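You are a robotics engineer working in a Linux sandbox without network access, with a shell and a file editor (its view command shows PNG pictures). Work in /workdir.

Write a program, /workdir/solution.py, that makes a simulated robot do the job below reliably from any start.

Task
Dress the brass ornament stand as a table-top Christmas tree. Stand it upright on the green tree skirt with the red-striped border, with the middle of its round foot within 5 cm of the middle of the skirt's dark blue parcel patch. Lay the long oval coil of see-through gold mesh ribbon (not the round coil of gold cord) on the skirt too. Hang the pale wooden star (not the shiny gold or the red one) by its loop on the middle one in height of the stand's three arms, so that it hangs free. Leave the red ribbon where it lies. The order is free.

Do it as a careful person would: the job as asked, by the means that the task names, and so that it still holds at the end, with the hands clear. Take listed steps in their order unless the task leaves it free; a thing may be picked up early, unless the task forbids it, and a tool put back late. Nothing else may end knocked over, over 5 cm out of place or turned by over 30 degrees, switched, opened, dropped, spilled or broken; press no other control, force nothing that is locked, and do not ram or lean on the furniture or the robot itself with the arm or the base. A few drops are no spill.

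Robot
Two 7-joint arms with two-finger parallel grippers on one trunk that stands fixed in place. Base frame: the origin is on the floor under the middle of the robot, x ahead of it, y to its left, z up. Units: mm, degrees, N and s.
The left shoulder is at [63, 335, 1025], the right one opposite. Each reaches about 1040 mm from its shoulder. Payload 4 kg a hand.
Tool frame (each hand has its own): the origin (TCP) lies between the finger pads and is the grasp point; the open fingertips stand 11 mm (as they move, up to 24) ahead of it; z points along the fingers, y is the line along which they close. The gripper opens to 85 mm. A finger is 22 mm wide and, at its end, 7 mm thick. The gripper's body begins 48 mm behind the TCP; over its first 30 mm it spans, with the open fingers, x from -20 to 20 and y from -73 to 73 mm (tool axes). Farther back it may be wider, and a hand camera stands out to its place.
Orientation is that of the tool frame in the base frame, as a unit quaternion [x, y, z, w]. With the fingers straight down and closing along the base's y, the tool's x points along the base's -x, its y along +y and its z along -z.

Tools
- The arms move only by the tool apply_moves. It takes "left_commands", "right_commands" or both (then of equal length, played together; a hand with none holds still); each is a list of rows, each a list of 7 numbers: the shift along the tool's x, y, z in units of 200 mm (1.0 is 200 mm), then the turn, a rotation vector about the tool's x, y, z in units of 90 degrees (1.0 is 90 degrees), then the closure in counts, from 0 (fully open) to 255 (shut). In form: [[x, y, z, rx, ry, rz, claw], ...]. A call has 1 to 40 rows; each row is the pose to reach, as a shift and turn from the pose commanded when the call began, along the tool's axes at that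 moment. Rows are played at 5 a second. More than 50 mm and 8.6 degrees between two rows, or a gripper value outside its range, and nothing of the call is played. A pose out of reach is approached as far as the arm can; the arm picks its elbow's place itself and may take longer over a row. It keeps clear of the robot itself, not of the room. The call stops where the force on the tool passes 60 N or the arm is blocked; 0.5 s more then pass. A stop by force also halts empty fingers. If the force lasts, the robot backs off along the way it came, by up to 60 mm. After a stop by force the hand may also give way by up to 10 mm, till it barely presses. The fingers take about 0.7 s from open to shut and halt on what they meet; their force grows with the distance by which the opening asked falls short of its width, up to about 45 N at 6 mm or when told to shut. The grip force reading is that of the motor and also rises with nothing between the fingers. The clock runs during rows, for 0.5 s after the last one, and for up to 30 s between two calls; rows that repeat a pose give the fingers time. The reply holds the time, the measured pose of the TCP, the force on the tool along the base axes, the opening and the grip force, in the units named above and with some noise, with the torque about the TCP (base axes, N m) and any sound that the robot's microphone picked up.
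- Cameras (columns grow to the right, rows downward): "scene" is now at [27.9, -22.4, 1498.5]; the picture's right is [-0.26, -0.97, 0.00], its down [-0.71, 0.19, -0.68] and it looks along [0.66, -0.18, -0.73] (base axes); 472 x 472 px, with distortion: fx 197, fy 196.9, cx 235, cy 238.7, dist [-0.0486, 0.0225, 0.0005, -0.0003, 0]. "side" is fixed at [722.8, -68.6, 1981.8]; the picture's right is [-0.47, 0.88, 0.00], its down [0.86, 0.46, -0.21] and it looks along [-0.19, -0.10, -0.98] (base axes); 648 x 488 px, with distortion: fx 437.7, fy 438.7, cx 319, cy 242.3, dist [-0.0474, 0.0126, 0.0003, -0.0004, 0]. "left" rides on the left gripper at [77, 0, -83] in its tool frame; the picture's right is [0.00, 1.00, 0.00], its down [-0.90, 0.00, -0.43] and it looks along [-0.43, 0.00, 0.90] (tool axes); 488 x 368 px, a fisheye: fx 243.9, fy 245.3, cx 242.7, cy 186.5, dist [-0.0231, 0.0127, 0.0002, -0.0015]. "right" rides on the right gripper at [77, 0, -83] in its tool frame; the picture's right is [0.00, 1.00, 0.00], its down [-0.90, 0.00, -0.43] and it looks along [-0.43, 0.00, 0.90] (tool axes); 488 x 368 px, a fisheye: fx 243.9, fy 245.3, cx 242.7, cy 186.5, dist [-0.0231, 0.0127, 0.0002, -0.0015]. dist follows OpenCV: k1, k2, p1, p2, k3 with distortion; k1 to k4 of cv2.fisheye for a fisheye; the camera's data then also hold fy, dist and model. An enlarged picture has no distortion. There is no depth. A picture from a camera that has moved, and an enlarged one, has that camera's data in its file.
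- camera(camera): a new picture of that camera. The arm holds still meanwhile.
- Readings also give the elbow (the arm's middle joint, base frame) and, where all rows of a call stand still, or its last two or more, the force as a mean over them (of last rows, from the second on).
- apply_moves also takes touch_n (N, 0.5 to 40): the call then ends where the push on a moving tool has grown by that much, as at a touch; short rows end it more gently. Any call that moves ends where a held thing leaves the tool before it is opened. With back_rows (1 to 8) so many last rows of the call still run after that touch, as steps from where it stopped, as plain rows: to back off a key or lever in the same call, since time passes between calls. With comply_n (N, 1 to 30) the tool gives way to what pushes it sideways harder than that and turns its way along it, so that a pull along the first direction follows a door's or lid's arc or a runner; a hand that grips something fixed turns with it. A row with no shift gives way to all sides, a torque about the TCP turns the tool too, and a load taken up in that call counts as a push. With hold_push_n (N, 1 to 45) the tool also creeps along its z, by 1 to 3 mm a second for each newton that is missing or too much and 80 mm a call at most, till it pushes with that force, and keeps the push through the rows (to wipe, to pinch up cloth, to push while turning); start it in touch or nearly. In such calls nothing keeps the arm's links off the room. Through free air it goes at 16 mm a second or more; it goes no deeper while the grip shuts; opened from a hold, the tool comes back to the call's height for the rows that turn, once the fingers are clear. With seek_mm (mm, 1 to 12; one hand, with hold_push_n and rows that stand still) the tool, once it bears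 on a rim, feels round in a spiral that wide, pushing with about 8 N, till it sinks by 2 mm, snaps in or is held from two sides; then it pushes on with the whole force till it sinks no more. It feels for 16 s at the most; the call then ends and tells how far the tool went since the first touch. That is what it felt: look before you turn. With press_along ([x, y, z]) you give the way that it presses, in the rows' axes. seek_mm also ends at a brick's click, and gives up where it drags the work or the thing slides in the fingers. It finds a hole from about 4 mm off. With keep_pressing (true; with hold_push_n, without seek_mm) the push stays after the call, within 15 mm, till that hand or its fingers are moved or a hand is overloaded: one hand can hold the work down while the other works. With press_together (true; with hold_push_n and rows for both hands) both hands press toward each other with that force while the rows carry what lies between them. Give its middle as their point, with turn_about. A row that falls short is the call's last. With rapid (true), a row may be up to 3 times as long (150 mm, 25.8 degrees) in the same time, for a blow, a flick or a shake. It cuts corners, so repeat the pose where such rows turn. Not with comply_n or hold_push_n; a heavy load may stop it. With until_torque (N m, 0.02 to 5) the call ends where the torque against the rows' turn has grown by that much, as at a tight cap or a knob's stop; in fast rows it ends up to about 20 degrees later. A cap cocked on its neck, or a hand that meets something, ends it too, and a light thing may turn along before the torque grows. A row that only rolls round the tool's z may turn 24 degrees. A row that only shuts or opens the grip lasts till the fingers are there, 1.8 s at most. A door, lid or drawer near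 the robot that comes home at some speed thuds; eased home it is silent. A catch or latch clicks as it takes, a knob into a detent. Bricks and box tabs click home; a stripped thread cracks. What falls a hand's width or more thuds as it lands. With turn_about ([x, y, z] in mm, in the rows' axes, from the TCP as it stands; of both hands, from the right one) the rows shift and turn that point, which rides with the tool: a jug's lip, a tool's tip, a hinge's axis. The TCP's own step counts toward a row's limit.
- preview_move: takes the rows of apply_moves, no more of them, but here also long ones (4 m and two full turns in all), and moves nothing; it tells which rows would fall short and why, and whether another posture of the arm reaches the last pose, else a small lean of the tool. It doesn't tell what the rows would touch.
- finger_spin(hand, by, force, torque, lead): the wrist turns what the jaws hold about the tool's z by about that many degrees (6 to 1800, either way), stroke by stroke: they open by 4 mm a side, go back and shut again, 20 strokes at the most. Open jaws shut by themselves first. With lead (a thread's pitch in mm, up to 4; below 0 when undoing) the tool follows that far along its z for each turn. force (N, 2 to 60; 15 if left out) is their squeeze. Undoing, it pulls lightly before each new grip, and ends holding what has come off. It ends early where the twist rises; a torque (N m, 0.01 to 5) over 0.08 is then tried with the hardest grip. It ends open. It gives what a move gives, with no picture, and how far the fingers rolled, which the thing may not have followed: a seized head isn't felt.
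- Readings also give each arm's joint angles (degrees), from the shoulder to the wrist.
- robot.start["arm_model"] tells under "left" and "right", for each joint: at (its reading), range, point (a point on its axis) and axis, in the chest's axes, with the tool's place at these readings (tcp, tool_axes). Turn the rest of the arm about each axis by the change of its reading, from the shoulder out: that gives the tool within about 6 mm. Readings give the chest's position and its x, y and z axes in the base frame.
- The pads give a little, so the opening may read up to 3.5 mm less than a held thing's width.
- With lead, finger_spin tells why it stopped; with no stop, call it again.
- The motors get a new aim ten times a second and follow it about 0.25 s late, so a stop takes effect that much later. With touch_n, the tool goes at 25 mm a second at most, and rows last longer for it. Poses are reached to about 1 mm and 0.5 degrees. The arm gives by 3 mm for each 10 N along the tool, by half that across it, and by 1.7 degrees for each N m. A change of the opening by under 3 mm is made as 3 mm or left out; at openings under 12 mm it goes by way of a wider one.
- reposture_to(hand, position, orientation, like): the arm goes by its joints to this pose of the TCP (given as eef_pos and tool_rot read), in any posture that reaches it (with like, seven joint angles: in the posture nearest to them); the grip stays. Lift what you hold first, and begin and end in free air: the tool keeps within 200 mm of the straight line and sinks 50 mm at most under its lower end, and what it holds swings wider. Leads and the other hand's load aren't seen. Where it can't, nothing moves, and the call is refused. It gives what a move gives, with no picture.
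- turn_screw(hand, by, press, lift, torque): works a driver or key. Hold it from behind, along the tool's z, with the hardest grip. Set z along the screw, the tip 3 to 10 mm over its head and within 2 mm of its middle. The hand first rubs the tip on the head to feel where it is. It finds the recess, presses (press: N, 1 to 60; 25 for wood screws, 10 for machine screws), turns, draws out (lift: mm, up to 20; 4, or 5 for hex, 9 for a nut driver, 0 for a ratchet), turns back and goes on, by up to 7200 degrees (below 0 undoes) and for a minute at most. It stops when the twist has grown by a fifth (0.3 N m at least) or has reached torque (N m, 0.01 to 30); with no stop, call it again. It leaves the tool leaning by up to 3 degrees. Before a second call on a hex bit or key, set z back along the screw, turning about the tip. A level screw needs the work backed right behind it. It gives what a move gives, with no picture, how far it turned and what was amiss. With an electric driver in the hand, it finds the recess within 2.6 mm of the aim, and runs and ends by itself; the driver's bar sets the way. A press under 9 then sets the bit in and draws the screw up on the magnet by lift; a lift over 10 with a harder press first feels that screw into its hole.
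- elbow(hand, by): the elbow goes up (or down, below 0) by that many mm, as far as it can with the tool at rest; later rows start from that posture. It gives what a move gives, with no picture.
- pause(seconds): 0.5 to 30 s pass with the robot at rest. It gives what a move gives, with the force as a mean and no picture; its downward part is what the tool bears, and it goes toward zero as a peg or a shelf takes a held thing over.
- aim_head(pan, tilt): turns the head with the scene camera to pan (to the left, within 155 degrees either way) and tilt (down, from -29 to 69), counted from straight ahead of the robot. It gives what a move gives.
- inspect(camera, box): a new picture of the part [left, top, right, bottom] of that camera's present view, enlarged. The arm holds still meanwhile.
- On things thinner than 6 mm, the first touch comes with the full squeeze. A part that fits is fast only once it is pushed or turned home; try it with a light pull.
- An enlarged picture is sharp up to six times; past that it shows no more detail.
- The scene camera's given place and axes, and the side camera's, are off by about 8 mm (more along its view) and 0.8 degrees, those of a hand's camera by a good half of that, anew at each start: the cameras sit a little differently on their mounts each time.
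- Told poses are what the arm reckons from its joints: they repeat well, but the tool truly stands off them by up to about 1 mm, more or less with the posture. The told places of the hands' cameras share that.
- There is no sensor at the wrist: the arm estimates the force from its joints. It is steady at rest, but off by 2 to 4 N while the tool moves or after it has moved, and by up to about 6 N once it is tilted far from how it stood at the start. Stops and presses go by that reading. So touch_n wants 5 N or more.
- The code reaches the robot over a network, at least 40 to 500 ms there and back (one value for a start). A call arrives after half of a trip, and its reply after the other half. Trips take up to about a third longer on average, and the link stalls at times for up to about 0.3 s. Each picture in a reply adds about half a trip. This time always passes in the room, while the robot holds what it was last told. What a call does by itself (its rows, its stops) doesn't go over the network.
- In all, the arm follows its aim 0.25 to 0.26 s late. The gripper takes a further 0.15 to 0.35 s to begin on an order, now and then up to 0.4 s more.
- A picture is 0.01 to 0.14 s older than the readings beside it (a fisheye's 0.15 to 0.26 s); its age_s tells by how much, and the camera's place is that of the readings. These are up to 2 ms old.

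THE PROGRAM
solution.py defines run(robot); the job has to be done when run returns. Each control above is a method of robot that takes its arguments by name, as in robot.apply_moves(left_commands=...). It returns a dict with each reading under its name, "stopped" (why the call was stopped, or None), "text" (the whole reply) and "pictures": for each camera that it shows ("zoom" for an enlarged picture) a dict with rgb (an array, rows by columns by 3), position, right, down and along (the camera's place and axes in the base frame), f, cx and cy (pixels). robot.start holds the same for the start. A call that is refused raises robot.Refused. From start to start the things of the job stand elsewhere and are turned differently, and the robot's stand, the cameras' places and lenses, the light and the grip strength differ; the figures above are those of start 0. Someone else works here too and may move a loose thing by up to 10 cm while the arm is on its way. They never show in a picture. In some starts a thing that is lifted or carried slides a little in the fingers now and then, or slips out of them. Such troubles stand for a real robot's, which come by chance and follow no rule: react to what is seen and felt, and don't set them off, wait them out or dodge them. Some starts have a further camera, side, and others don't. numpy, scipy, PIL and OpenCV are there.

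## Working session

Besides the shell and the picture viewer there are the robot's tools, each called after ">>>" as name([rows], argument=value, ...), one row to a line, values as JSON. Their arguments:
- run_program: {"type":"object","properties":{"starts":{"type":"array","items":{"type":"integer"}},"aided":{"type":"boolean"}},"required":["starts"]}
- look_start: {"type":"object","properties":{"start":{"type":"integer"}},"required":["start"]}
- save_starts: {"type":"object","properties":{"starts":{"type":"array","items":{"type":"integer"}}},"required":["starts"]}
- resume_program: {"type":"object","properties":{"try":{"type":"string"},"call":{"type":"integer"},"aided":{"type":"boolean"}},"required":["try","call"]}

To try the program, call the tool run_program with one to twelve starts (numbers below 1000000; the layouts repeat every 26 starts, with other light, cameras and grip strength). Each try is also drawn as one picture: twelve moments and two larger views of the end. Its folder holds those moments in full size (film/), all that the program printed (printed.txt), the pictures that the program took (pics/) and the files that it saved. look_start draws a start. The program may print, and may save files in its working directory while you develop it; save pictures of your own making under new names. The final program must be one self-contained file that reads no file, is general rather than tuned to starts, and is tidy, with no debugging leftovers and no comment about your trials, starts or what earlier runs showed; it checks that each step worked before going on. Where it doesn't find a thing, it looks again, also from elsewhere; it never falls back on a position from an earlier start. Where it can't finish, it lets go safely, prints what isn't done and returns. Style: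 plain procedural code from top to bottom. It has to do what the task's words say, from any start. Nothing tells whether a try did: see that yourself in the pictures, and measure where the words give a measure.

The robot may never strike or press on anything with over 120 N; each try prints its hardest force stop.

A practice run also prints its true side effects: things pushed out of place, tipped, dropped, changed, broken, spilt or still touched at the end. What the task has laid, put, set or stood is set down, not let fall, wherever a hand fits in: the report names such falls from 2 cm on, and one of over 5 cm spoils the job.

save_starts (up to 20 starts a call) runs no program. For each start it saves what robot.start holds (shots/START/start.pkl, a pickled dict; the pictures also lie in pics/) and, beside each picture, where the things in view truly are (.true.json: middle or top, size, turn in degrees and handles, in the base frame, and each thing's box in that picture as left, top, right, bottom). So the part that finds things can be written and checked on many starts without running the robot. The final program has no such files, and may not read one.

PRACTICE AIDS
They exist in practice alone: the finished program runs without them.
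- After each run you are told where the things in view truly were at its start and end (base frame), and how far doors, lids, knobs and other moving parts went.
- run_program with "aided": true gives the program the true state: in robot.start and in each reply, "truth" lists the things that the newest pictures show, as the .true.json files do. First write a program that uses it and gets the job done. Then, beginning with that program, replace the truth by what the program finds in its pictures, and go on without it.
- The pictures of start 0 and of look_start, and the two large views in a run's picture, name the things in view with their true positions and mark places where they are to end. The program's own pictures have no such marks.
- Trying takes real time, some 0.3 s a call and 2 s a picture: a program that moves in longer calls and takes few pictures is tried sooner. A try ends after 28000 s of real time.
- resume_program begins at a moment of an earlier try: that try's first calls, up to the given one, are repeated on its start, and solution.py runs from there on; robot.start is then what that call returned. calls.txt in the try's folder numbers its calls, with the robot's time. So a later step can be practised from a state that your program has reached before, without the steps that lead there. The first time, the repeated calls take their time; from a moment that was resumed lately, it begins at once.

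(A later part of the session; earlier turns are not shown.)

>>> resume_program(try="018_start58", call=145)

```text
start 58: the program ran to its end; ended at 284 s after 13 calls; force stops 0; side effects: none; picture: runs/024_start58/film.png
truly, at the start (base frame, mm): brass ornament stand middle [527.0, -433.0, 952.0], turned 60.0 degrees; tree skirt middle [776.0, 65.0, 766.0], its own corners [[629.0, -86.0, 771.0], [630.0, -86.0, 776.0], [629.0, -86.0, 762.0], [629.0, -86.0, 767.0]], 26% lying open; gold wired mesh ribbon middle [758.0, 381.0, 792.0], its own corners [[620.0, 375.0, 760.0], [620.0, 375.0, 823.0], [781.0, 442.0, 823.0], [781.0, 442.0, 760.0]], 14% lying open; wooden star ornament middle [480.0, -103.0, 764.0], turned 180.0 degrees; middle arm of the stand top [466.0, -412.0, 1022.0], turned -95.0 degrees
truly, at the end (base frame, mm): brass ornament stand middle [773.0, 152.0, 962.0], turned 143.0 degrees; tree skirt middle [776.0, 65.0, 766.0], its own corners [[629.0, -86.0, 771.0], [630.0, -86.0, 776.0], [629.0, -86.0, 762.0], [629.0, -86.0, 767.0]], 26% lying open; gold wired mesh ribbon middle [625.0, 71.0, 805.0], its own corners [[502.0, -46.0, 803.0], [561.0, -67.0, 803.0], [578.0, 70.0, 840.0], [577.0, 70.0, 778.0]], 21% lying open; wooden star ornament middle [744.0, 96.0, 978.0], turned -12.0 degrees; middle arm of the stand top [744.0, 94.0, 1032.0], turned -12.0 degrees; red ribbon middle [696.0, 481.0, 762.0], its own corners [[925.0, 512.0, 767.0], [925.0, 449.0, 767.0], [463.0, 449.0, 762.0], [463.0, 512.0, 762.0]], 38% lying open; banded green bauble middle [768.0, 575.0, 798.0], turned -135.0 degrees; gold cord garland middle [564.0, 647.0, 765.0]; banded silver bauble middle [839.0, 575.0, 798.0], turned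 -135.0 degrees; matte green bauble middle [768.0, 646.0, 798.0], turned -135.0 degrees
truly, parts that move: middle back drawer slides from 0 (shut) to 320 (open) mm: 0 at the start, 0 to 0 on the way, 0 at the end; right back drawer slides from 0 (shut) to 320 (open) mm: 0 at the start, 0 to 0 on the way, 0 at the end
```

```bash
cd /workdir && cat > dev/stack.py <<'EOF'
import sys; from PIL import Image
ims=[Image.open(f+'/m.png') for f in sys.argv[1:]]
m=Image.new('RGB',(ims[0].width,sum(i.height for i in ims))); y=0
for i in ims: m.paste(i,(0,y)); y+=i.height
m.save('/workdir/view/a.png')
EOF
python3 dev/stack.py runs/02[234]_*
```

```text
(no output)
```

View /workdir/view/a.png

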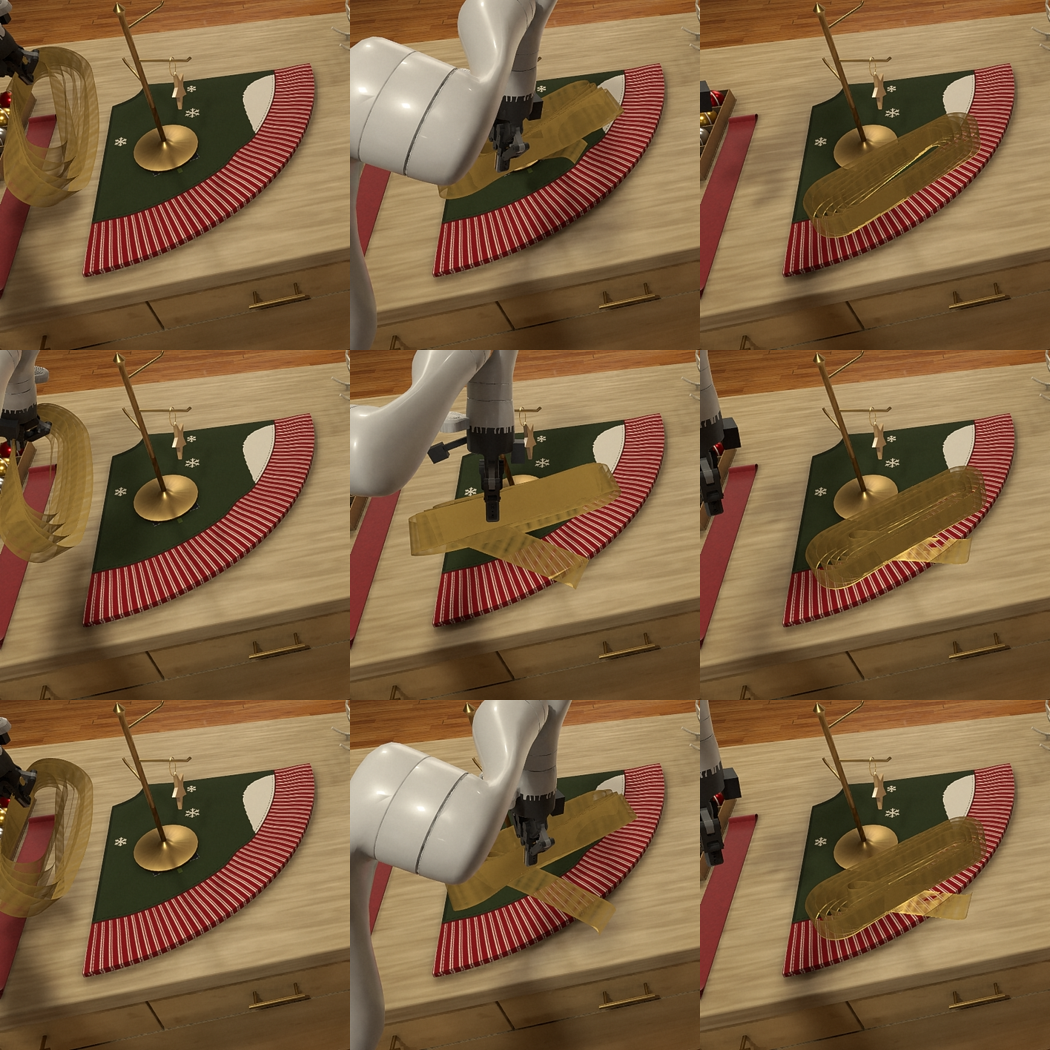

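```bash
cd /workdir; ls; ls sol dev runs; wc -l sol/*; cat dev/build.sh
```

```text
__pycache__
dev
pics
runs
shots
sol
sol_v15
solution.py
start0
view
dev:
base.py
both.sh
build.sh
c1.py
c2.py
c3.py
cat.py
core.py
events.py
ex1.py
ex2.py
ex3.py
ex4.py
ex5.py
exp1.py
exp2.py
f1.py
f2.py
f3.py
hooks.py
hooks2.py
kin.py
kin2.py
logs.py
mont.py
p3_old.py
rep.py
s1.py
see.py
sl2.py
sl3.py
slides.py
stack.py
stub_see.py
summ.py
t1.py
t2.py
t3.py
t4.py
t5.py
t6.py
v1.py
v10.py
v11.py
v12.py
v13.py
v2.py
v3.py
v4.py
v5.py
v6.py
v7.py
v8.py
v9.py
vis.py
w1.py
w2.py
w3.py
x1.py
x2.py
x3.py
x4.py

runs:
003_start0
004_start0
005_start2
006_start20
007_start20
008_start0
008_start3
008_start5
009_start12
010_start0
011_start0
011_start2
011_start4
011_start5
012_start27
012_start29
012_start32
012_start33
012_start34
012_start35
012_start36
012_start37
012_start39
012_start42
012_start43
012_start47
013_start27
013_start34
013_start36
013_start48
014_start0
014_start27
015_start52
015_start53
015_start54
015_start55
015_start56
015_start57
015_start58
015_start59
015_start60
015_start61
015_start62
015_start63
016_start58
017_start58
017_start59
017_start63
018_start58
018_start63
019_start58
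020_start58
021_start58
022_start58
023_start58
024_start58

sol:
p1_move.py
p2_see.py
p3_job.py
  337 sol/p1_move.py
  347 sol/p2_see.py
  490 sol/p3_job.py
 1174 total
cd /workdir
if [ "$1" = final ]; then cat sol/p1_move.py sol/p2_see.py sol/p3_job.py > solution.py; else cat sol/p1_move.py sol/p2_see.py sol/p3_job.py dev/hooks.py dev/hooks2.py > solution.py; fi
python3 -m py_compile solution.py && wc -l solution.py
```

```bash
cd /workdir; cat sol/p1_move.py
```

```text
"""Dress the brass ornament stand as a table-top Christmas tree.

The right hand carries the stand onto the parcel patch, turning its middle arm to the right, while
the left hand's camera watches that it does not slide. The right hand then threads the wooden
star's loop over this arm. Last, the left hand swings the mesh ribbon round the stand and lays it
on the skirt's near side. Things are found by fitting their outlines to the hands' pictures.
Units are mm and degrees, in the robot's base frame unless a comment says otherwise.
"""
import cv2
import numpy as np
from scipy.spatial.transform import Rotation, Slerp

UP = np.array([0.0, 0.0, 1.0])
OPEN, SHUT = 0, 255
TRIES = 5

# The stand, from the middle of its foot's underside.
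FOOT_RADIUS, FOOT_RIM, POLE_RADIUS, STAND_HEIGHT, MIDDLE_ARM = 75.2, 6.2, 5.8, 385.0, 258.3
STAND_ARMS = ((130.0, 199.0), (0.0, MIDDLE_ARM), (65.0, 329.0))   # bearing from the middle arm, height
ARM_RADIUS, ARM_LENGTH, ARM_TIP = 2.5, 100.0, (107.2, 7.2)   # the upturned tip: reach, rise
# The star, from its middle, with x toward the loop.
STAR_POINT, STAR_NOTCH, STAR_THICK, LOOP_AT, LOOP_RADIUS, LOOP_WIRE = 41.7, 18.6, 8.0, 60.5, 19.0, 0.8
LOOP_ROOM = LOOP_RADIUS - LOOP_WIRE - ARM_RADIUS   # how far an arm inside the loop can be from its middle
# The ribbon's coil: half the length of its straight part, the radii of its ends, its height.
COIL_STRAIGHT, COIL_OUTER, COIL_INNER, COIL_HEIGHT = 150.0, 59.0, 30.0, 63.0
# The skirt's thickness, and half the sides of its parcel patch.
SKIRT_THICK, PATCH_HALVES = 10.0, np.array([46.0, 51.0, 0.0])

# A hand, in its tool frame: the camera's place, the open fingertips' lead, and balls that cover it.
CAMERA_AT, FINGERTIP = np.array([77.0, 0.0, -83.0]), 10.5
HAND_BALLS = np.array([[0, 0, -250, 52], [0, 0, -200, 48], [0, 0, -150, 46], [0, 0, -110, 44], [50, 28, -165, 30],
                       [50, -28, -165, 30], [80, 0, -97, 27], [0, 48, -62, 28], [0, -48, -62, 28],
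                       [0, 48, -25, 20], [0, -48, -25, 20], [0, 46, 3, 12], [0, -46, 3, 12]], float)
GRIPPER_BALLS = 9   # so many of them, the last ones, make up the gripper and its camera
# To be hung, the star is held between one point and the opposite side: the hand's turn, and the loop in the tool frame.
HELD_TURN, HELD_LOOP = 18.0, np.array([57.5, 14.7, 8.0])

now = {}     # the latest readings, each hand's grip order and the arms' geometry
world = {}   # what has been seen: the table's height and the places of the things


# ---------------------------------------------------------------- geometry and kinematics

def heading(bearing):
    a = np.radians(bearing)
    return np.stack([np.cos(a), np.sin(a), np.zeros_like(a)], -1)


def bearing_of(v):
    return np.degrees(np.arctan2(v[..., 1], v[..., 0]))


def wrap(angle):
    return (angle + 180.0) % 360.0 - 180.0


def turned(v, angle):
    return v[0] * heading(angle) + v[1] * heading(angle + 90) + v[2] * UP


def unit(v):
    return v / (np.linalg.norm(v, axis=-1, keepdims=True) + 1e-12)


def aim(bearing, dip, roll=0.0):
    """Tool axes with the fingers along a bearing, dipped below level, and the camera on top but for a roll."""
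    ahead, dip = heading(bearing), np.radians(dip)[..., None]
    z = ahead * np.cos(dip) - UP * np.sin(dip)
    x = ahead * np.sin(dip) + UP * np.cos(dip)
    return np.stack([x, np.cross(z, x), z], -1) @ Rotation.from_euler("z", roll, degrees=True).as_matrix()


def segment_distance(points, a, b):
    t = np.clip(((points - a) * (b - a)).sum(-1) / (((b - a) ** 2).sum(-1) + 1e-9), 0, 1)
    return np.linalg.norm(points - a - t[..., None] * (b - a), axis=-1)


def learn_arms(start):
    axes, origin = np.array(start["chest axes"], float).T, np.array(start["chest position"], float)
    for hand, m in start["arm_model"].items():
        u, _, vt = np.linalg.svd(axes @ np.array(m["tool_axes"]).T)
        now[hand + " arm"] = dict(at=np.array(m["at"]), range=np.array(m["range"]), rot=u @ vt,
                                  axis=unit(np.array(m["axis"]) @ axes.T), tcp=axes @ m["tcp"] + origin,
                                  point=np.array(m["point"]) @ axes.T + origin)


def shoulder(hand):
    return now[hand + " arm"]["point"][1]


def forward(hand, q):
    """Tool places, tool axes, joint places and joint axes for rows of joint angles."""
    arm, q = now[hand + " arm"], np.atleast_2d(q)
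    rot, shift, points, axes = np.tile(np.eye(3), (len(q), 1, 1)), np.zeros((len(q), 3)), [], []
    for i in range(7):
        points.append(rot @ arm["point"][i] + shift)
        axes.append(rot @ arm["axis"][i])
        k, a = np.cross(np.eye(3), arm["axis"][i]), np.radians(q[:, i] - arm["at"][i])[:, None, None]
        rot = rot @ (np.eye(3) + np.sin(a) * k + (1 - np.cos(a)) * (k @ k))
        shift = points[-1] - rot @ arm["point"][i]
    return rot @ arm["tcp"] + shift, rot @ arm["rot"], np.stack(points, 1), np.stack(axes, 1)


def inverse(hand, q, place, rot, steps):
    """Least joint motion from q toward tool poses, as the arm itself moves; tells which got there."""
    q = np.array(np.atleast_2d(q), float)
    for step in range(steps + 1):
        tcp, tool, points, axes = forward(hand, q)
        turn = Rotation.from_matrix(rot @ tool.transpose(0, 2, 1)).as_rotvec()
        error = np.concatenate([(place - tcp) / 1000, turn], 1)
        if step == steps:
            return q, np.linalg.norm(error, axis=1) < 3e-3
        jac = np.concatenate([np.cross(axes, tcp[:, None] - points) / 1000, axes], 2)
        dq = np.degrees(jac @ np.linalg.solve(jac.transpose(0, 2, 1) @ jac + 1e-5 * np.eye(6), error[..., None]))[..., 0]
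        q += dq * np.minimum(1, 20 / (np.abs(dq).max(1, keepdims=True) + 1e-9))


def slack(hand, q):
    """Degrees left to the nearest joint limit, to a stretched elbow or to a straight wrist."""
    low, high = now[hand + " arm"]["range"].T
    room = np.minimum(q - low, high - q).min(-1)
    return np.minimum(np.minimum(room, q[..., 3] - 15), np.abs(q[..., 5]))


def arm_balls(hand, q):
    tcp, tool, points, _ = forward(hand, q)
    links = [points[:, a] + t * (points[:, b] - points[:, a]) for a, b in ((1, 3), (3, 5)) for t in (0.25, 0.5, 0.75, 1)]
    hand_balls = tcp[:, None] + HAND_BALLS[:, :3] @ tool.transpose(0, 2, 1)
    return np.concatenate([np.stack(links, 1), hand_balls], 1), np.r_[[62.0] * len(links), HAND_BALLS[:, 3]]


def clearance(hand, q, near_stand=False, near_ground=False):
    """Least gap between an arm and the table top, the coil, the robot and the stand, but for what the hand works at."""
    centres, radii = arm_balls(hand, q)
    gap = np.maximum(centres[..., 2] - world["table"] - SKIRT_THICK, shoulder(hand)[0] + 150 - centres[..., 0])
    if world.get("coil") is not None:
        above = centres[..., 2] - world["coil"][2] - COIL_HEIGHT
        gap = np.minimum(gap, np.maximum(coil_distance(world["coil"], centres), above))
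    if near_ground:
        gap[:, -GRIPPER_BALLS:] = np.inf
    gap = np.minimum(gap, np.hypot(centres[..., 0], centres[..., 1]) - 110)
    plate = np.abs(centres - (shoulder("left") + shoulder("right")) / 2 + [60, 0, 160]) - [130, 440, 30]
    gap = np.minimum(gap, np.linalg.norm(np.maximum(plate, 0), axis=-1))
    other = "left" if hand == "right" else "right"
    others, other_radii = arm_balls(other, joints(other))
    gap = np.minimum(gap, (np.linalg.norm(centres[:, :, None] - others[0], axis=-1) - other_radii).min(-1) - 20)
    if world.get("stand") is not None and not near_stand:
        gap = np.minimum(gap, stand_distance(centres))
    return (gap - radii).min(-1)


def depth_in(name, places):
    """How far places lie inside the outline of the table's top or of the skirt."""
    corners = world[name]
    inward = unit(np.roll(corners, -1, axis=0) - corners) @ [[0, 1], [-1, 0]]
    return (places[..., :2] @ inward.T - (corners * inward).sum(1)).min(-1)


def coil_axis(coil):
    half = COIL_STRAIGHT * heading(coil[3])
    return coil[:3] - half, coil[:3] + half


def coil_distance(coil, places):
    """How far places lie outside a coil (x, y, z, bearing), seen from above."""
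    return segment_distance(places[..., :2], *(end[:2] for end in coil_axis(coil))) - COIL_OUTER


def stand_rods(poses):
    """The pole, the arms and their tips as (end, end, radius), for rows of x, y, z, middle arm's bearing."""
    foot = poses[:, :3]
    rods = [(foot + 40 * UP, foot + (STAND_HEIGHT - 10) * UP, POLE_RADIUS)]
    for bearing, height in STAND_ARMS:
        root, out = foot + height * UP, heading(poses[:, 3] + bearing)
        rods.append((root + POLE_RADIUS * out, root + ARM_LENGTH * out, ARM_RADIUS))
        rods.append((root + ARM_LENGTH * out, root + ARM_TIP[0] * out + ARM_TIP[1] * UP, ARM_RADIUS))
    return rods


def stand_distance(places):
    return np.min([segment_distance(places, a[0], b[0]) - radius for a, b, radius in stand_rods(world["stand"][None])], axis=0)


def postures(hand, places, rots, each=24):
    """Elbow-up postures that reach tool poses, with the number of the pose that each one reaches."""
    places, rots = np.reshape(places, (-1, 3)), np.reshape(rots, (-1, 3, 3))
    index = np.repeat(np.arange(len(places)), each)
    wrist = places - 310 * rots[:, :, 2] - shoulder(hand)
    q = np.random.default_rng(0).uniform(-1, 1, (len(index), 7)) * [30, 20, 50, 20, 140, 90, 120] + [0, 45, 0, 90, 0, 0, 0]
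    q[:, 0] += (bearing_of(wrist) * np.sign(now[hand + " arm"]["axis"][0, 2]))[index] + 0.6 * q[:, 2]
    q, reached = inverse(hand, q, places[index], rots[index], 25)
    q = wrap(q)
    good = reached & (slack(hand, q) > 4) & (np.abs(q[:, 2]) < 85) & (q[:, 1] > -35) & (np.abs(q[:, 0]) < 140)
    return q[good], index[good]


def rehearse(hand, q, route, dip, roll=0.0, near_stand=True):
    """Follow straight tool paths (place, bearing; one or a row each) from postures q; gives the ease of each.

    The ease is the least of the joints' slack and of the arm's clearance on the way.
    """
    ease, ones = slack(hand, q), np.ones(len(q))
    for (p0, b0), (p1, b1) in zip(route, route[1:]) if len(q) else ():
        count = int(max(1, np.max(np.linalg.norm(p1 - p0, axis=-1)) / 45, np.max(np.abs(b1 - b0)) / 9))
        for t in np.arange(1, count + 1) / count:
            before, (q, reached) = q, inverse(hand, q, p0 + t * (p1 - p0), aim((b0 + t * (b1 - b0)) * ones, dip, roll), 3)
            reached &= (q[:, 5] * before[:, 5] > 0) & (np.abs(q - before).max(1) < 30)
            gap = clearance(hand, q, near_stand, near_ground=True)
            ease = np.minimum(ease, np.where(reached, np.minimum(slack(hand, q), gap + 15), -90))
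    return ease


# ---------------------------------------------------------------- moving

def keep(reply):
    now.update(reply)
    return reply


def joints(hand):
    return np.array(now[hand + "_joint angles"], float)


def tool_pose(hand):
    return np.array(now[hand + "_eef_pos"], float), Rotation.from_quat(now[hand + "_tool_rot"]).as_matrix()


def glide(robot, hand, poses, speed=150.0, touch=None):
    """Take the tool along straight lines through poses, easing in and out; tells whether it got through."""
    places, rots = (np.array(part) for part in zip(tool_pose(hand), *poses))
    rots = Rotation.from_matrix(rots)
    lengths, turns = np.linalg.norm(np.diff(places, axis=0), axis=1), (rots[:-1].inv() * rots[1:]).magnitude()
    marks = np.cumsum(np.r_[0, np.maximum(7.5 * lengths / speed, np.degrees(turns) / 4.5) + 1e-3])
    t = np.linspace(0, 1, int(max(np.ceil(marks[-1]), 2)) + 1)[1:]
    t = np.minimum(t * t * (3 - 2 * t), 1) * marks[-1]
    path, attitudes = np.stack([np.interp(t, marks, c) for c in places.T], 1), Slerp(marks, rots)(t)
    for first in range(0, len(t), 40):
        here, axes = tool_pose(hand)
        shifts = (path[first:first + 40] - here) @ axes / 200
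        spins = (Rotation.from_matrix(axes.T) * attitudes[first:first + 40]).as_rotvec(degrees=True) / 90
        rows = [[*shift, *spin, now[hand + " grip"]] for shift, spin in zip(shifts.tolist(), spins.tolist())]
        if keep(robot.apply_moves(**{hand + "_commands": rows}, **({"touch_n": touch} if touch else {})))["stopped"]:
            return False
        if np.linalg.norm(tool_pose(hand)[0] - path[:first + 40][-1]) > 6:
            return False
    return True


def move(robot, hand, place, rot=None, speed=150.0, touch=None):
    return glide(robot, hand, [(place, tool_pose(hand)[1] if rot is None else rot)], speed, touch)


def shift_by(robot, hand, shift, speed=150.0, touch=None):
    return move(robot, hand, tool_pose(hand)[0] + shift, speed=speed, touch=touch)


def set_grip(robot, hand, closure):
    """Open or shut the fingers; gives the opening that they come to."""
    now[hand + " grip"] = closure
    keep(robot.apply_moves(**{hand + "_commands": [[0, 0, 0, 0, 0, 0, closure]] * 3}))
    return now[hand + "_opening"]


def holds_star():
    return 55 < now["right_opening"] < 82


def route_gaps(hand, starts, ends, carrying, farthest):
    """The clearances along joint-space lines. Beyond the farthest x, things of no concern may stand."""
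    t = np.linspace(0, 1, 17)[1:, None, None]
    q = (starts + t * (ends - starts)).reshape(-1, 7)
    tcp, tool, _, _ = forward(hand, q)
    gap = np.minimum(clearance(hand, q), np.maximum(farthest - tcp[:, 0], tcp[:, 2] - world["table"] - 280))
    if carrying:   # the star is to stay low, over the table and clear of the stand
        loop = tcp + tool @ HELD_LOOP
        gap = np.minimum(gap, np.minimum(depth_in("top", tcp), world["table"] + 380 - tcp[:, 2]))
        gap = np.minimum(gap, np.minimum(loop[:, 2] - world["table"] - COIL_HEIGHT, stand_distance(loop) - 20))
    return gap.reshape(16, -1)


def plan_route(hand, goal, carrying):
    """The cost of a way to a posture through free air, and its postures, last first."""
    start, rng = joints(hand), np.random.default_rng(1)
    low, high = now[hand + " arm"]["range"].T
    blend = start + rng.uniform(0, 1, (300, 1)) * (goal - start)
    spread = rng.uniform(0.1, 1, (300, 1)) * rng.normal(size=(300, 7)) * [30, 25, 30, 25, 40, 40, 30]
    vias = np.vstack([(start + goal) / 2, np.clip(blend + spread - [0, 8, 0, 0, 0, 0, 0], low + 10, high - 10)])
    ends = np.array([start, goal])
    farthest, cost, least = forward(hand, ends)[0][:, 0].max() + 90, 0, np.inf
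    for leg in ((start, vias), (vias, goal)):
        gaps = route_gaps(hand, *leg, carrying, farthest)
        cost += np.linalg.norm(leg[1] - leg[0], axis=1) * (1 + np.mean((np.maximum(120 - gaps, 0) / 50) ** 2, axis=0))
        least = np.minimum(least, gaps.min(0))
    needed = min(25, route_gaps(hand, ends, ends, carrying, farthest).min() - 4)
    cost[0] *= 0.85
    cost = np.where(least < min(needed, 5), np.inf, cost + 30 * np.maximum(needed - least, 0))
    best = np.argmin(cost)
    return cost[best], [goal] if best == 0 else [goal, vias[best]]


def travel(robot, hand, goals, merits=(0.0,), carrying=False):
    """Take the arm by its joints to one of some postures, weighing their merits against the ways there."""
    goals, merits, routes = np.reshape(goals, (-1, 7)), np.array(merits, float), []
    while len(routes) < 3 and merits.max(initial=-np.inf) > -np.inf:
        best = np.argmax(merits)
        cost, way = plan_route(hand, goals[best], carrying)
        routes.append((0.04 * cost - merits[best], way))
        merits[np.abs(goals - goals[best]).max(1) < 60] = -np.inf
    cost, pending = min(routes, key=lambda route: route[0], default=(np.inf, []))
    while pending and cost < np.inf:
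        start, q = joints(hand), pending[-1]
        reach = np.abs(q - start).max()
        if reach < 60:
            tcp, tool, _, _ = forward(hand, q)
            try:
                reply = robot.reposture_to(hand=hand, position=tcp[0].tolist(), like=q.tolist(),
                                           orientation=Rotation.from_matrix(tool[0]).as_quat().tolist())
                if keep(reply)["stopped"] or carrying and not holds_star():
                    return False
                pending.pop()
                continue
            except robot.Refused:
                if reach < 12:
                    return False
        pending.append((start + q) / 2)
    return cost < np.inf


def comfort(hand, q):
    return np.minimum(slack(hand, q), 30) - 0.2 * np.abs(q[:, 2]) - 0.04 * np.abs(q - joints(hand)).sum(1)


def go_to(robot, hand, places, rots, carrying=False):
    """Take the hand to whichever of some poses it reaches in a near and comfortable posture."""
    q, _ = postures(hand, places, rots, each=80 if np.ndim(places) == 1 else 14)
    gaps = clearance(hand, q) if len(q) else np.zeros(0)
    return travel(robot, hand, q, np.where(gaps > 10, comfort(hand, q) + 0.6 * np.minimum(gaps, 100), -np.inf), carrying)
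```

```bash
cd /workdir; cat sol/p2_see.py
```

```text
# ---------------------------------------------------------------- pictures

def project(picture, points):
    """The pixel places of points, in a fisheye picture or an enlarged one."""
    x, y, z = np.moveaxis((points - picture["position"]).astype(np.float32) @ picture["axes"], -1, 0)
    if picture.get("model") == "fisheye":
        r = np.hypot(x, y) + 1e-6
        angle = np.arctan2(r, z)
        scale = angle * np.polyval(np.float32([*picture["dist"][::-1], 1]), angle * angle) / r
    else:
        scale = 1 / np.maximum(z, 1)
    return np.stack([picture["cx"] + picture["f"] * scale * x, picture["cy"] + picture.get("fy", picture["f"]) * scale * y], -1)


def reframed(picture, origin, axes):
    """The picture with its camera's place and axes given in another frame."""
    return dict(picture, position=(picture["position"] - origin) @ axes, axes=np.float32(axes.T @ picture["axes"]))


def soften(layer, sigma):
    return cv2.GaussianBlur(layer, (0, 0), sigma) if sigma else layer


def edge_layer(rgb):
    """Each pixel's edge strength against its surroundings, as a vector along twice the edge's normal angle."""
    lab = soften(cv2.cvtColor(rgb / np.float32(255), cv2.COLOR_RGB2Lab), 0.7)
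    gx, gy = cv2.Sobel(lab, -1, 1, 0), cv2.Sobel(lab, -1, 0, 1)
    vector = np.stack([(gx * gx - gy * gy).sum(2), 2 * (gx * gy).sum(2)], -1)
    strength = np.sqrt(np.linalg.norm(vector, axis=2)) + 1e-3
    return vector / (strength * (soften(strength, 3) + np.median(strength)))[..., None]


def free_view(picture, tcp, rot, opening):
    """Which pixels show the room, and neither the gripper nor the lens's rim."""
    rows, columns = np.indices(picture["rgb"].shape[:2])
    x, y = (columns - picture["cx"]) / picture["f"], (rows - picture["cy"]) / picture["f"]
    r = np.hypot(x, y) + 1e-6
    angle = r if picture.get("model") == "fisheye" else np.arctan(r)
    sight = np.stack([x, y, r / np.tan(angle)], -1) @ picture["axes"].T @ rot
    eye, free = (picture["position"] - tcp) @ rot, angle < 1.05
    tip = FINGERTIP + 13 * np.sqrt(max(1 - opening / 85, 0))
    for level in (-11, 0, 12):
        _, across, ahead = np.moveaxis(eye + sight * ((level - eye[0]) / np.minimum(sight[..., :1], -1e-3)), -1, 0)
        outward = np.abs(across) - opening / 2
        free &= (ahead > -28) & ((outward < -2) | (ahead > tip + 2 - np.clip(1.5 * (outward - 9), 0, 27)))
    return free


def develop(picture, hand):
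    """Set a hand's picture at its camera's true place and add the layers that the finders work on."""
    tcp, rot = tool_pose(hand)
    picture = dict(picture, axes=np.float32([picture["right"], picture["down"], picture["along"]]).T, edges=edge_layer(picture["rgb"]))
    if picture.get("model") == "fisheye" and now[hand + "_opening"] > 84.5:
        calibrate(hand, picture)
    picture["position"] = tcp + rot @ now.get(hand + " camera", CAMERA_AT)
    free = free_view(picture, tcp, rot, now[hand + "_opening"])
    red, green, blue = np.moveaxis(np.log(soften(np.float32(picture["rgb"]), 1) + 6), -1, 0)
    tint = np.stack([green, red - green, green - blue], -1)
    bright = free & (green > np.percentile(green[free], 55))
    light, redness, yellowness = np.moveaxis(tint - np.median(tint[bright], axis=0), -1, 0)   # against the table's wood

    def near(value, middle, width):
        return np.exp(-((value - middle) / width) ** 4)

    felt = near(redness, -0.27, 0.16) * near(yellowness, 0.2, 0.25) * (light < -0.3)
    layers = dict(free=1, patch=near(redness, -0.1, 0.2) * near(yellowness, -0.45, 0.3) * (light < -0.6) - felt,
                  skirt=felt + (redness > 0.25) * (yellowness < 0),
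                  gold=np.clip(yellowness / 0.25 - 0.3, 0, 1) * near(redness, 0.25 * yellowness, 0.17),
                  wood=near(redness, 0.03, 0.18) * near(yellowness, 0.1, 0.28) * (light > -0.5))
    picture.update({name: np.float32(layer * free) for name, layer in layers.items()}, edges=picture["edges"] * free[..., None])
    return picture


def sample(picture, name, pixels, sigma=0.0):
    """A layer's values at rows of pixel places, blurred by about so many pixels."""
    sigma = 1.5 ** round(np.log(sigma) / np.log(1.5)) if sigma > 0.6 else 0
    if (name, sigma) not in picture:
        layer = soften(picture[name], sigma)
        picture[name, sigma] = layer - soften(layer, 2.5 * sigma + 4) if name == "edges" else layer
    return cv2.remap(picture[name, sigma], np.float32(np.clip(pixels, -9, 9999)), None, cv2.INTER_LINEAR)


# ---------------------------------------------------------------- fitting outlines

def grid(*axes):
    return np.stack(np.meshgrid(*axes, indexing="ij"), -1).reshape(-1, len(axes)).astype(float)


def strokes(corners, count):
    """A chain of lines cut into strokes, so many to a line; a stroke is a pair of points."""
    corners, t = np.asarray(corners, float), np.arange(count)[:, None, None] / count + [[0], [1 / count]]
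    return (corners[:-1, None, None] + t * np.diff(corners, axis=0)[:, None, None]).reshape(-1, 2, 3)


def ring(radius, count, centre):
    return strokes(centre + radius * heading(np.linspace(0, 360, count + 1)), 1)


def axes_of(poses):
    """The axes of a thing at poses: x, y, z, bearing and, for a thing that may lean, its turns about x and y."""
    return Rotation.from_euler("zxy"[:poses.shape[-1] - 3], poses[..., 3:], degrees=True).as_matrix()


def placed(points, poses):
    """A thing's own points, for rows of its poses."""
    return (points.reshape(-1, 3) @ axes_of(poses).transpose(0, 2, 1) + poses[:, None, :3]).reshape(len(poses), *points.shape)


def edge_evidence(picture, ends, blur):
    """How well edges run along strokes."""
    a, b = np.moveaxis(project(picture, ends), 2, 0)
    (dx, dy), vector = np.moveaxis(b - a, -1, 0), sample(picture, "edges", (a + b) / 2, blur)
    return (vector[..., 0] * (dy * dy - dx * dx) - 2 * vector[..., 1] * dx * dy) / (dx * dx + dy * dy + 1), (a + b) / 2


def patch_evidence(picture, ends, blur):
    """How far strokes lead from dark blue to green."""
    a, b = np.moveaxis(project(picture, ends), 2, 0)
    return sample(picture, "patch", a, blur) - sample(picture, "patch", b, blur), b


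def scores_of(pictures, evidence, poses, blur=0.0):
    """The mean evidence for a thing at each of some poses; what the pictures do not show counts against it by half."""
    total, shown = np.zeros((2, len(poses)))
    for picture in pictures:
        sigma = blur * picture["f"] / np.linalg.norm(np.median(poses[:, :3], axis=0) - picture["position"])
        for part in (slice(first, first + 1000) for first in range(0, len(poses), 1000)):
            values, pixels = evidence(picture, poses[part], sigma)
            free = sample(picture, "free", pixels)
            total[part] += (values * free).mean(1)
            shown[part] += free.mean(1)
    return 2 * total / (shown + len(pictures))


def best_poses(pictures, evidence, poses, steps, blur, count=5, levels=5):
    """The poses that fit best, the best first, and their scores.

    The best few of the given poses climb, along the step vectors, in ever finer steps and sharper pictures.
    """
    steps, scores, best = np.array(steps, float), scores_of(pictures, evidence, poses, blur), []
    for _ in range(min(count, len(poses))):
        best.append(poses[np.argmax(scores)])
        scores[(np.abs(poses - best[-1]) <= 1.5 * np.abs(steps).max(0))[:, np.any(steps, axis=0)].all(1)] -= 9
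    best, moves = np.array(best), grid(*[(0, -1, 1)] * len(steps)) @ steps
    for scale in np.repeat(0.5 ** np.arange(1, levels + 1), 2):
        trials = best[:, None] + scale * moves
        scores = scores_of(pictures, evidence, trials.reshape(-1, poses.shape[1]), blur * scale).reshape(len(best), -1)
        best, scores = trials[np.arange(len(best)), scores.argmax(1)], scores.max(1)
    return best[np.argsort(-scores)], -np.sort(-scores)


def accepted(poses, scores, least):
    return poses[0] if scores[0] >= least else None


def outline_of(ends, evidence=edge_evidence):
    """The evidence for a level thing with these strokes."""
    return lambda picture, poses, blur: evidence(picture, placed(ends, poses), blur)


def calibrate(hand, picture):
    """Find the camera's true place on its hand from the open finger pads in all its pictures so far."""
    pad = np.concatenate([strokes([[11, 44, 6], [11, 44, -26.6]], 12), strokes([[11, 49.1, 6], [11, 49.1, -26.6]], 12),
                          strokes([[11, 44, 7.7], [11, 49.1, 7.7]], 3), strokes([[11, 44, -26.6], [11, 49.1, -26.6]], 3),
                          strokes([[9, 42.5, -26.6], [-10.5, 42.5, -26.6], [-10.5, 42.5, 4]], 8),
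                          strokes([[-6.5, 42.5, FINGERTIP], [7, 42.5, FINGERTIP]], 5)])
    pads = np.concatenate([pad, pad * [1, -1, 1]])
    now[hand + " edges"] = now.get(hand + " edges", 0) + picture["edges"]
    view = reframed(picture, picture["position"], tool_pose(hand)[1])
    view.update(edges=now[hand + " edges"], free=np.ones(picture["rgb"].shape[:2], np.float32))
    places = CAMERA_AT + grid(np.arange(-14, 15, 2), np.arange(-14, 15, 2), np.arange(-21, 22, 3))
    now[hand + " camera"] = -best_poses([view], outline_of(pads), with_bearings(-places, [0]), 2.5 * np.eye(4)[:3], 0.9)[0][0, :3]


def table_places(near, step):
    """Places on the table or the skirt: those round a last known place, or else all."""
    span = np.arange(0, 900 if near is None else 135, step)
    xy = (world["patch"] if near is None else near)[:2] + grid(*[np.r_[-span[:0:-1], span]] * 2)
    xy = xy[depth_in("top", xy) > 0]
    return np.c_[xy, world["table"] + SKIRT_THICK * (depth_in("skirt", xy) > 0)]


def with_bearings(places, bearings):
    return np.c_[np.repeat(places[:, :3], len(bearings), axis=0), np.tile(bearings, len(places))]


def free_steps(picture, pose, step, turn):
    """Step vectors across and along the line of sight, and round the upright."""
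    sight = unit(pose[:3] - picture["position"])
    across = unit(np.cross(sight, picture["axes"][:, 1]))
    return np.block([[step * np.array([across, np.cross(sight, across), 3 * sight]), np.zeros((3, 1))], [0, 0, 0, turn]])


# ---------------------------------------------------------------- finding the things

def trace(pictures, names, middle):
    """The convex outline of the largest level area round a place that is coloured as in these layers."""
    span = np.arange(-900, 901, 5)
    ground = (middle + grid(span, span, [0])).reshape(len(span), len(span), 3)
    votes = sum(sample(p, name, project(p, ground)) for p in pictures for name in names)
    shown = sum(sample(p, "free", project(p, ground)) for p in pictures)
    area = cv2.morphologyEx(np.uint8(votes > 0.5 * shown + 0.1), cv2.MORPH_CLOSE, np.ones((3, 3)))
    _, labels, sizes, _ = cv2.connectedComponentsWithStats(cv2.morphologyEx(area, cv2.MORPH_OPEN, np.ones((3, 3))))
    largest = labels == 1 + np.argmax(sizes[1:, cv2.CC_STAT_AREA])
    return np.float64(cv2.convexHull(np.float32(ground[largest][:, :2]))[:, 0])


def find_skirt(pictures):
    """Find the parcel patch from several sides, and so the table's height; then trace the skirt and the table."""
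    corners = np.array([[1, 1, 0], [-1, 1, 0], [-1, -1, 0], [1, -1, 0], [1, 1, 0]])
    square = np.stack([strokes(corners * (PATCH_HALVES + offset), 8).mean(1) for offset in (-5, 5)], 1)
    spokes = np.stack([radius * heading(np.arange(0.0, 360, 30)) for radius in (38, 90)], 1)
    places = grid(np.arange(300, 1050, 20), np.arange(-600, 600, 20), np.arange(-500, 0, 25) + shoulder("left")[2], [0])
    rough, _ = best_poses(pictures, outline_of(spokes, patch_evidence), places, np.diag([20, 20, 25, 0])[:3], 10, levels=2)
    poses, scores = best_poses(pictures, outline_of(square, patch_evidence), with_bearings(rough, np.arange(0, 180, 10)),
                               np.diag([10, 10, 12, 10]), 8)
    if scores[0] < 0.65:
        return False
    patch, table = poses[0, :3], poses[0, :3] - SKIRT_THICK * UP
    world.update(patch=patch, table=table[2], skirt=trace(pictures, ["skirt"], patch), top=trace(pictures, ["skirt", "wood"], table))
    return True


def coil_evidence(picture, poses, blur):
    """How the gold tint falls across the coil's silhouette: its lower rim toward the camera, its upper rim away from it."""
    bearings = np.r_[np.linspace(-75, 75, 7), [90] * 7, np.linspace(105, 255, 7), [270] * 7]
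    middles = (COIL_STRAIGHT - 8) * np.r_[[1] * 7, np.linspace(1, -1, 7), [-1] * 7, np.linspace(-1, 1, 7)][:, None] * heading(0.0)
    inner, outer = (placed(middles + (COIL_OUTER + offset) * heading(bearings), poses) for offset in (-22, 2))
    rise = COIL_HEIGHT * UP * (((outer - inner) * (picture["position"] - inner)).sum(-1, keepdims=True) < 0)
    inner, outer = project(picture, inner + rise), project(picture, outer + rise)
    return sample(picture, "gold", inner, blur) - sample(picture, "gold", outer, blur), inner


def find_coil(pictures, near=None):
    """The coil's middle and the bearing of its long axis, away from the robot."""
    poses = with_bearings(table_places(near, 20), np.arange(-90, 90, 7.5))
    poses, scores = best_poses(pictures, coil_evidence, poses, np.diag([20, 20, 0, 7.5])[[0, 1, 3]], 14, levels=3)
    return accepted(poses, scores, 0.48)


def rod_edges(rods, counts, eye):
    """Strokes along both edges of the silhouettes of rods, so many to an edge."""
    edges = []
    for (a, b, radius), count in zip(rods, counts):
        along = a[:, None, None] + (b - a)[:, None, None] * strokes([0 * UP, UP], count)[..., 2:]
        side = radius * unit(np.cross(b - a, a - eye))[:, None, None]
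        edges += [along + side, along - side]
    return np.concatenate(edges, 1)


def stand_outline(foot_count=36, rod_counts=(20, 7, 1, 7, 1, 7, 1)):
    """The evidence for the stand, from so many strokes round its foot and along each of its rods."""
    def evidence(picture, poses, blur):
        foot = placed(ring(FOOT_RADIUS, foot_count, FOOT_RIM * UP), poses)
        return edge_evidence(picture, np.concatenate([foot, rod_edges(stand_rods(poses), rod_counts, picture["position"])], 1), blur)
    return evidence


def best_posts(pictures, near):
    places, evidence = with_bearings(table_places(near, 6), [0 if near is None else near[3]]), stand_outline(18, [7])
    posts, _ = best_poses(pictures, evidence, places, np.diag([6, 6, 0, 0])[:2], 3, count=10, levels=2)
    return best_poses(pictures, evidence, posts, free_steps(pictures[0], posts[0], 3, 0)[:3], 2, count=3, levels=4)


def find_post(pictures, near):
    """The stand's place from its foot and pole alone, with its bearing as last seen."""
    return accepted(*best_posts(pictures, near), 0.41)


def find_stand(pictures, near=None):
    """The middle of the upright stand's underside and the bearing of its middle arm."""
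    poses = with_bearings(best_posts(pictures, near)[0], np.arange(0, 360, 2))
    poses, scores = best_poses(pictures, stand_outline(), poses, free_steps(pictures[0], poses[0], 3, 4), 3, count=10)
    return accepted(poses, scores, 0.3 if near is None else 0.38)


def find_held_stand(pictures, near):
    """The pose of the stand in the other hand: about as expected, or lower."""
    steps = np.array([free_steps(pictures[-1], near, 3, 0)[0], [0, 0, 3, 0], [0, 0, 0, 4]])
    poses = near + grid(np.arange(-6, 7), np.arange(-38, 7), np.arange(-1, 2)) @ steps
    return accepted(*best_poses(pictures[-1:], stand_outline(), poses, steps, 3, levels=3), 0.25)


def find_arms(pictures, near):
    """The stand's pose made exact from its arms, seen along the middle one."""
    def evidence(picture, poses, blur):
        rods = [(poses[:, :3] + 220 * UP, poses[:, :3] + 350 * UP, POLE_RADIUS), *stand_rods(poses)[1:]]
        return edge_evidence(picture, rod_edges(rods, [8, 7, 1, 8, 3, 8, 2], picture["position"]), blur)

    steps = np.array([[*2 * heading(near[3] + 90), -1.2], [0, 0, 0, 1.2], [0, 0, 2, 0], [*4 * heading(near[3]), 0]])
    poses = near + grid(np.arange(-5, 6), np.arange(-7, 8), np.arange(-6, 7), [0]) @ steps
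    return accepted(*best_poses(pictures[-1:], evidence, poses, steps, 1.2, count=8, levels=4), 0.39)


def star_outline(count):
    """The evidence for the star's upper face, from so many strokes to a side."""
    corners = np.resize([STAR_POINT, STAR_NOTCH], 11)[:, None] * heading(np.arange(11) * 36.0)
    return outline_of(strokes(corners + STAR_THICK * UP, count))


def loop_outline(centre):
    return outline_of(np.concatenate([ring(LOOP_RADIUS + side * LOOP_WIRE, 24, centre) for side in (-1, 1)]))


def find_star(pictures, near=None):
    """The middle of the lying wooden star's underside, the bearing of its loop, and how it leans."""
    places = table_places(near, 5)
    if near is not None:
        places = np.vstack([places, places + 25 * UP, places + 55 * UP])
    spots = np.array_split(places[:, None] + np.r_[0 * UP[None], 14 * heading(np.arange(0.0, 360, 60))] + STAR_THICK * UP, 4)
    wood, shown = (sum(np.concatenate([sample(p, name, project(p, part)) for part in spots]).mean(1) for p in pictures)
                   for name in ("wood", "free"))
    places = places[wood > 0.6 * shown + 0.2]
    if not len(places):
        return None
    poses, _ = best_poses(pictures, star_outline(2), with_bearings(places, np.arange(0, 72, 12)),
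                          np.diag([5, 5, 0, 12])[[0, 1, 3]], 2.5, count=12, levels=2)
    steps = free_steps(pictures[-1], poses[0], 2.5, 5)
    poses, scores = best_poses(pictures, star_outline(4), poses, steps, 1.5, count=8)
    pose = np.r_[poses[0], 0, 0]
    if near is not None:
        leaning, better = best_poses(pictures, star_outline(4), pose + grid(*[[0]] * 4, *[np.arange(-30, 31, 10)] * 2),
                                     np.block([[steps, np.zeros((4, 2))], [np.zeros((2, 4)), 8 * np.eye(2)]]), 2, count=4)
        if np.hypot(*leaning[0, 4:]) > 5 and better[0] > 1.05 * scores[0]:
            pose, scores = leaning[0], better
    poses = pose + grid([0], [0], [0], np.arange(0, 360, 72), [0], [0])
    loops = scores_of(pictures, loop_outline([LOOP_AT, 0, STAR_THICK / 2]), poses, 0.7)
    return accepted(poses[np.argsort(-loops)], scores, 0.35 if near is None else 0.55)


def find_held_loop(pictures, near):
    """The middle of the held star's loop in the right hand's tool frame; where it is expected, less evidence will do."""
    view = reframed(pictures[-1], *tool_pose("right"))
    poses = with_bearings(HELD_LOOP + grid(np.arange(-32, 21, 2), np.arange(-24, 25, 2), np.arange(-30, 21, 5)), [0])
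    poses, scores = best_poses([view], loop_outline(0 * UP), poses, free_steps(view, HELD_LOOP, 2, 0)[:3], 1.2)
    return accepted(poses[:, :3], scores, 0.25 if np.linalg.norm(poses[0, :3] - near) < 5 else 0.36)


def find_hung_star(pictures, stand):
    """The star's pose under the middle arm, in axes up, across and outward, from where its loop lets it hang."""
    axes = np.stack([UP, heading(stand[3] - 90), heading(stand[3])], 1)
    origin = stand[:3] + (MIDDLE_ARM - LOOP_ROOM - LOOP_AT) * UP
    poses = grid(np.arange(-9, 10, 3), np.arange(-15, 16, 3), np.arange(15, 106, 6), np.arange(-12, 13, 6))
    views = [reframed(picture, origin, axes) for picture in pictures]
    return accepted(*best_poses(views, star_outline(4), poses, np.diag([3, 3, 6, 6]), 2), 0.43)
```

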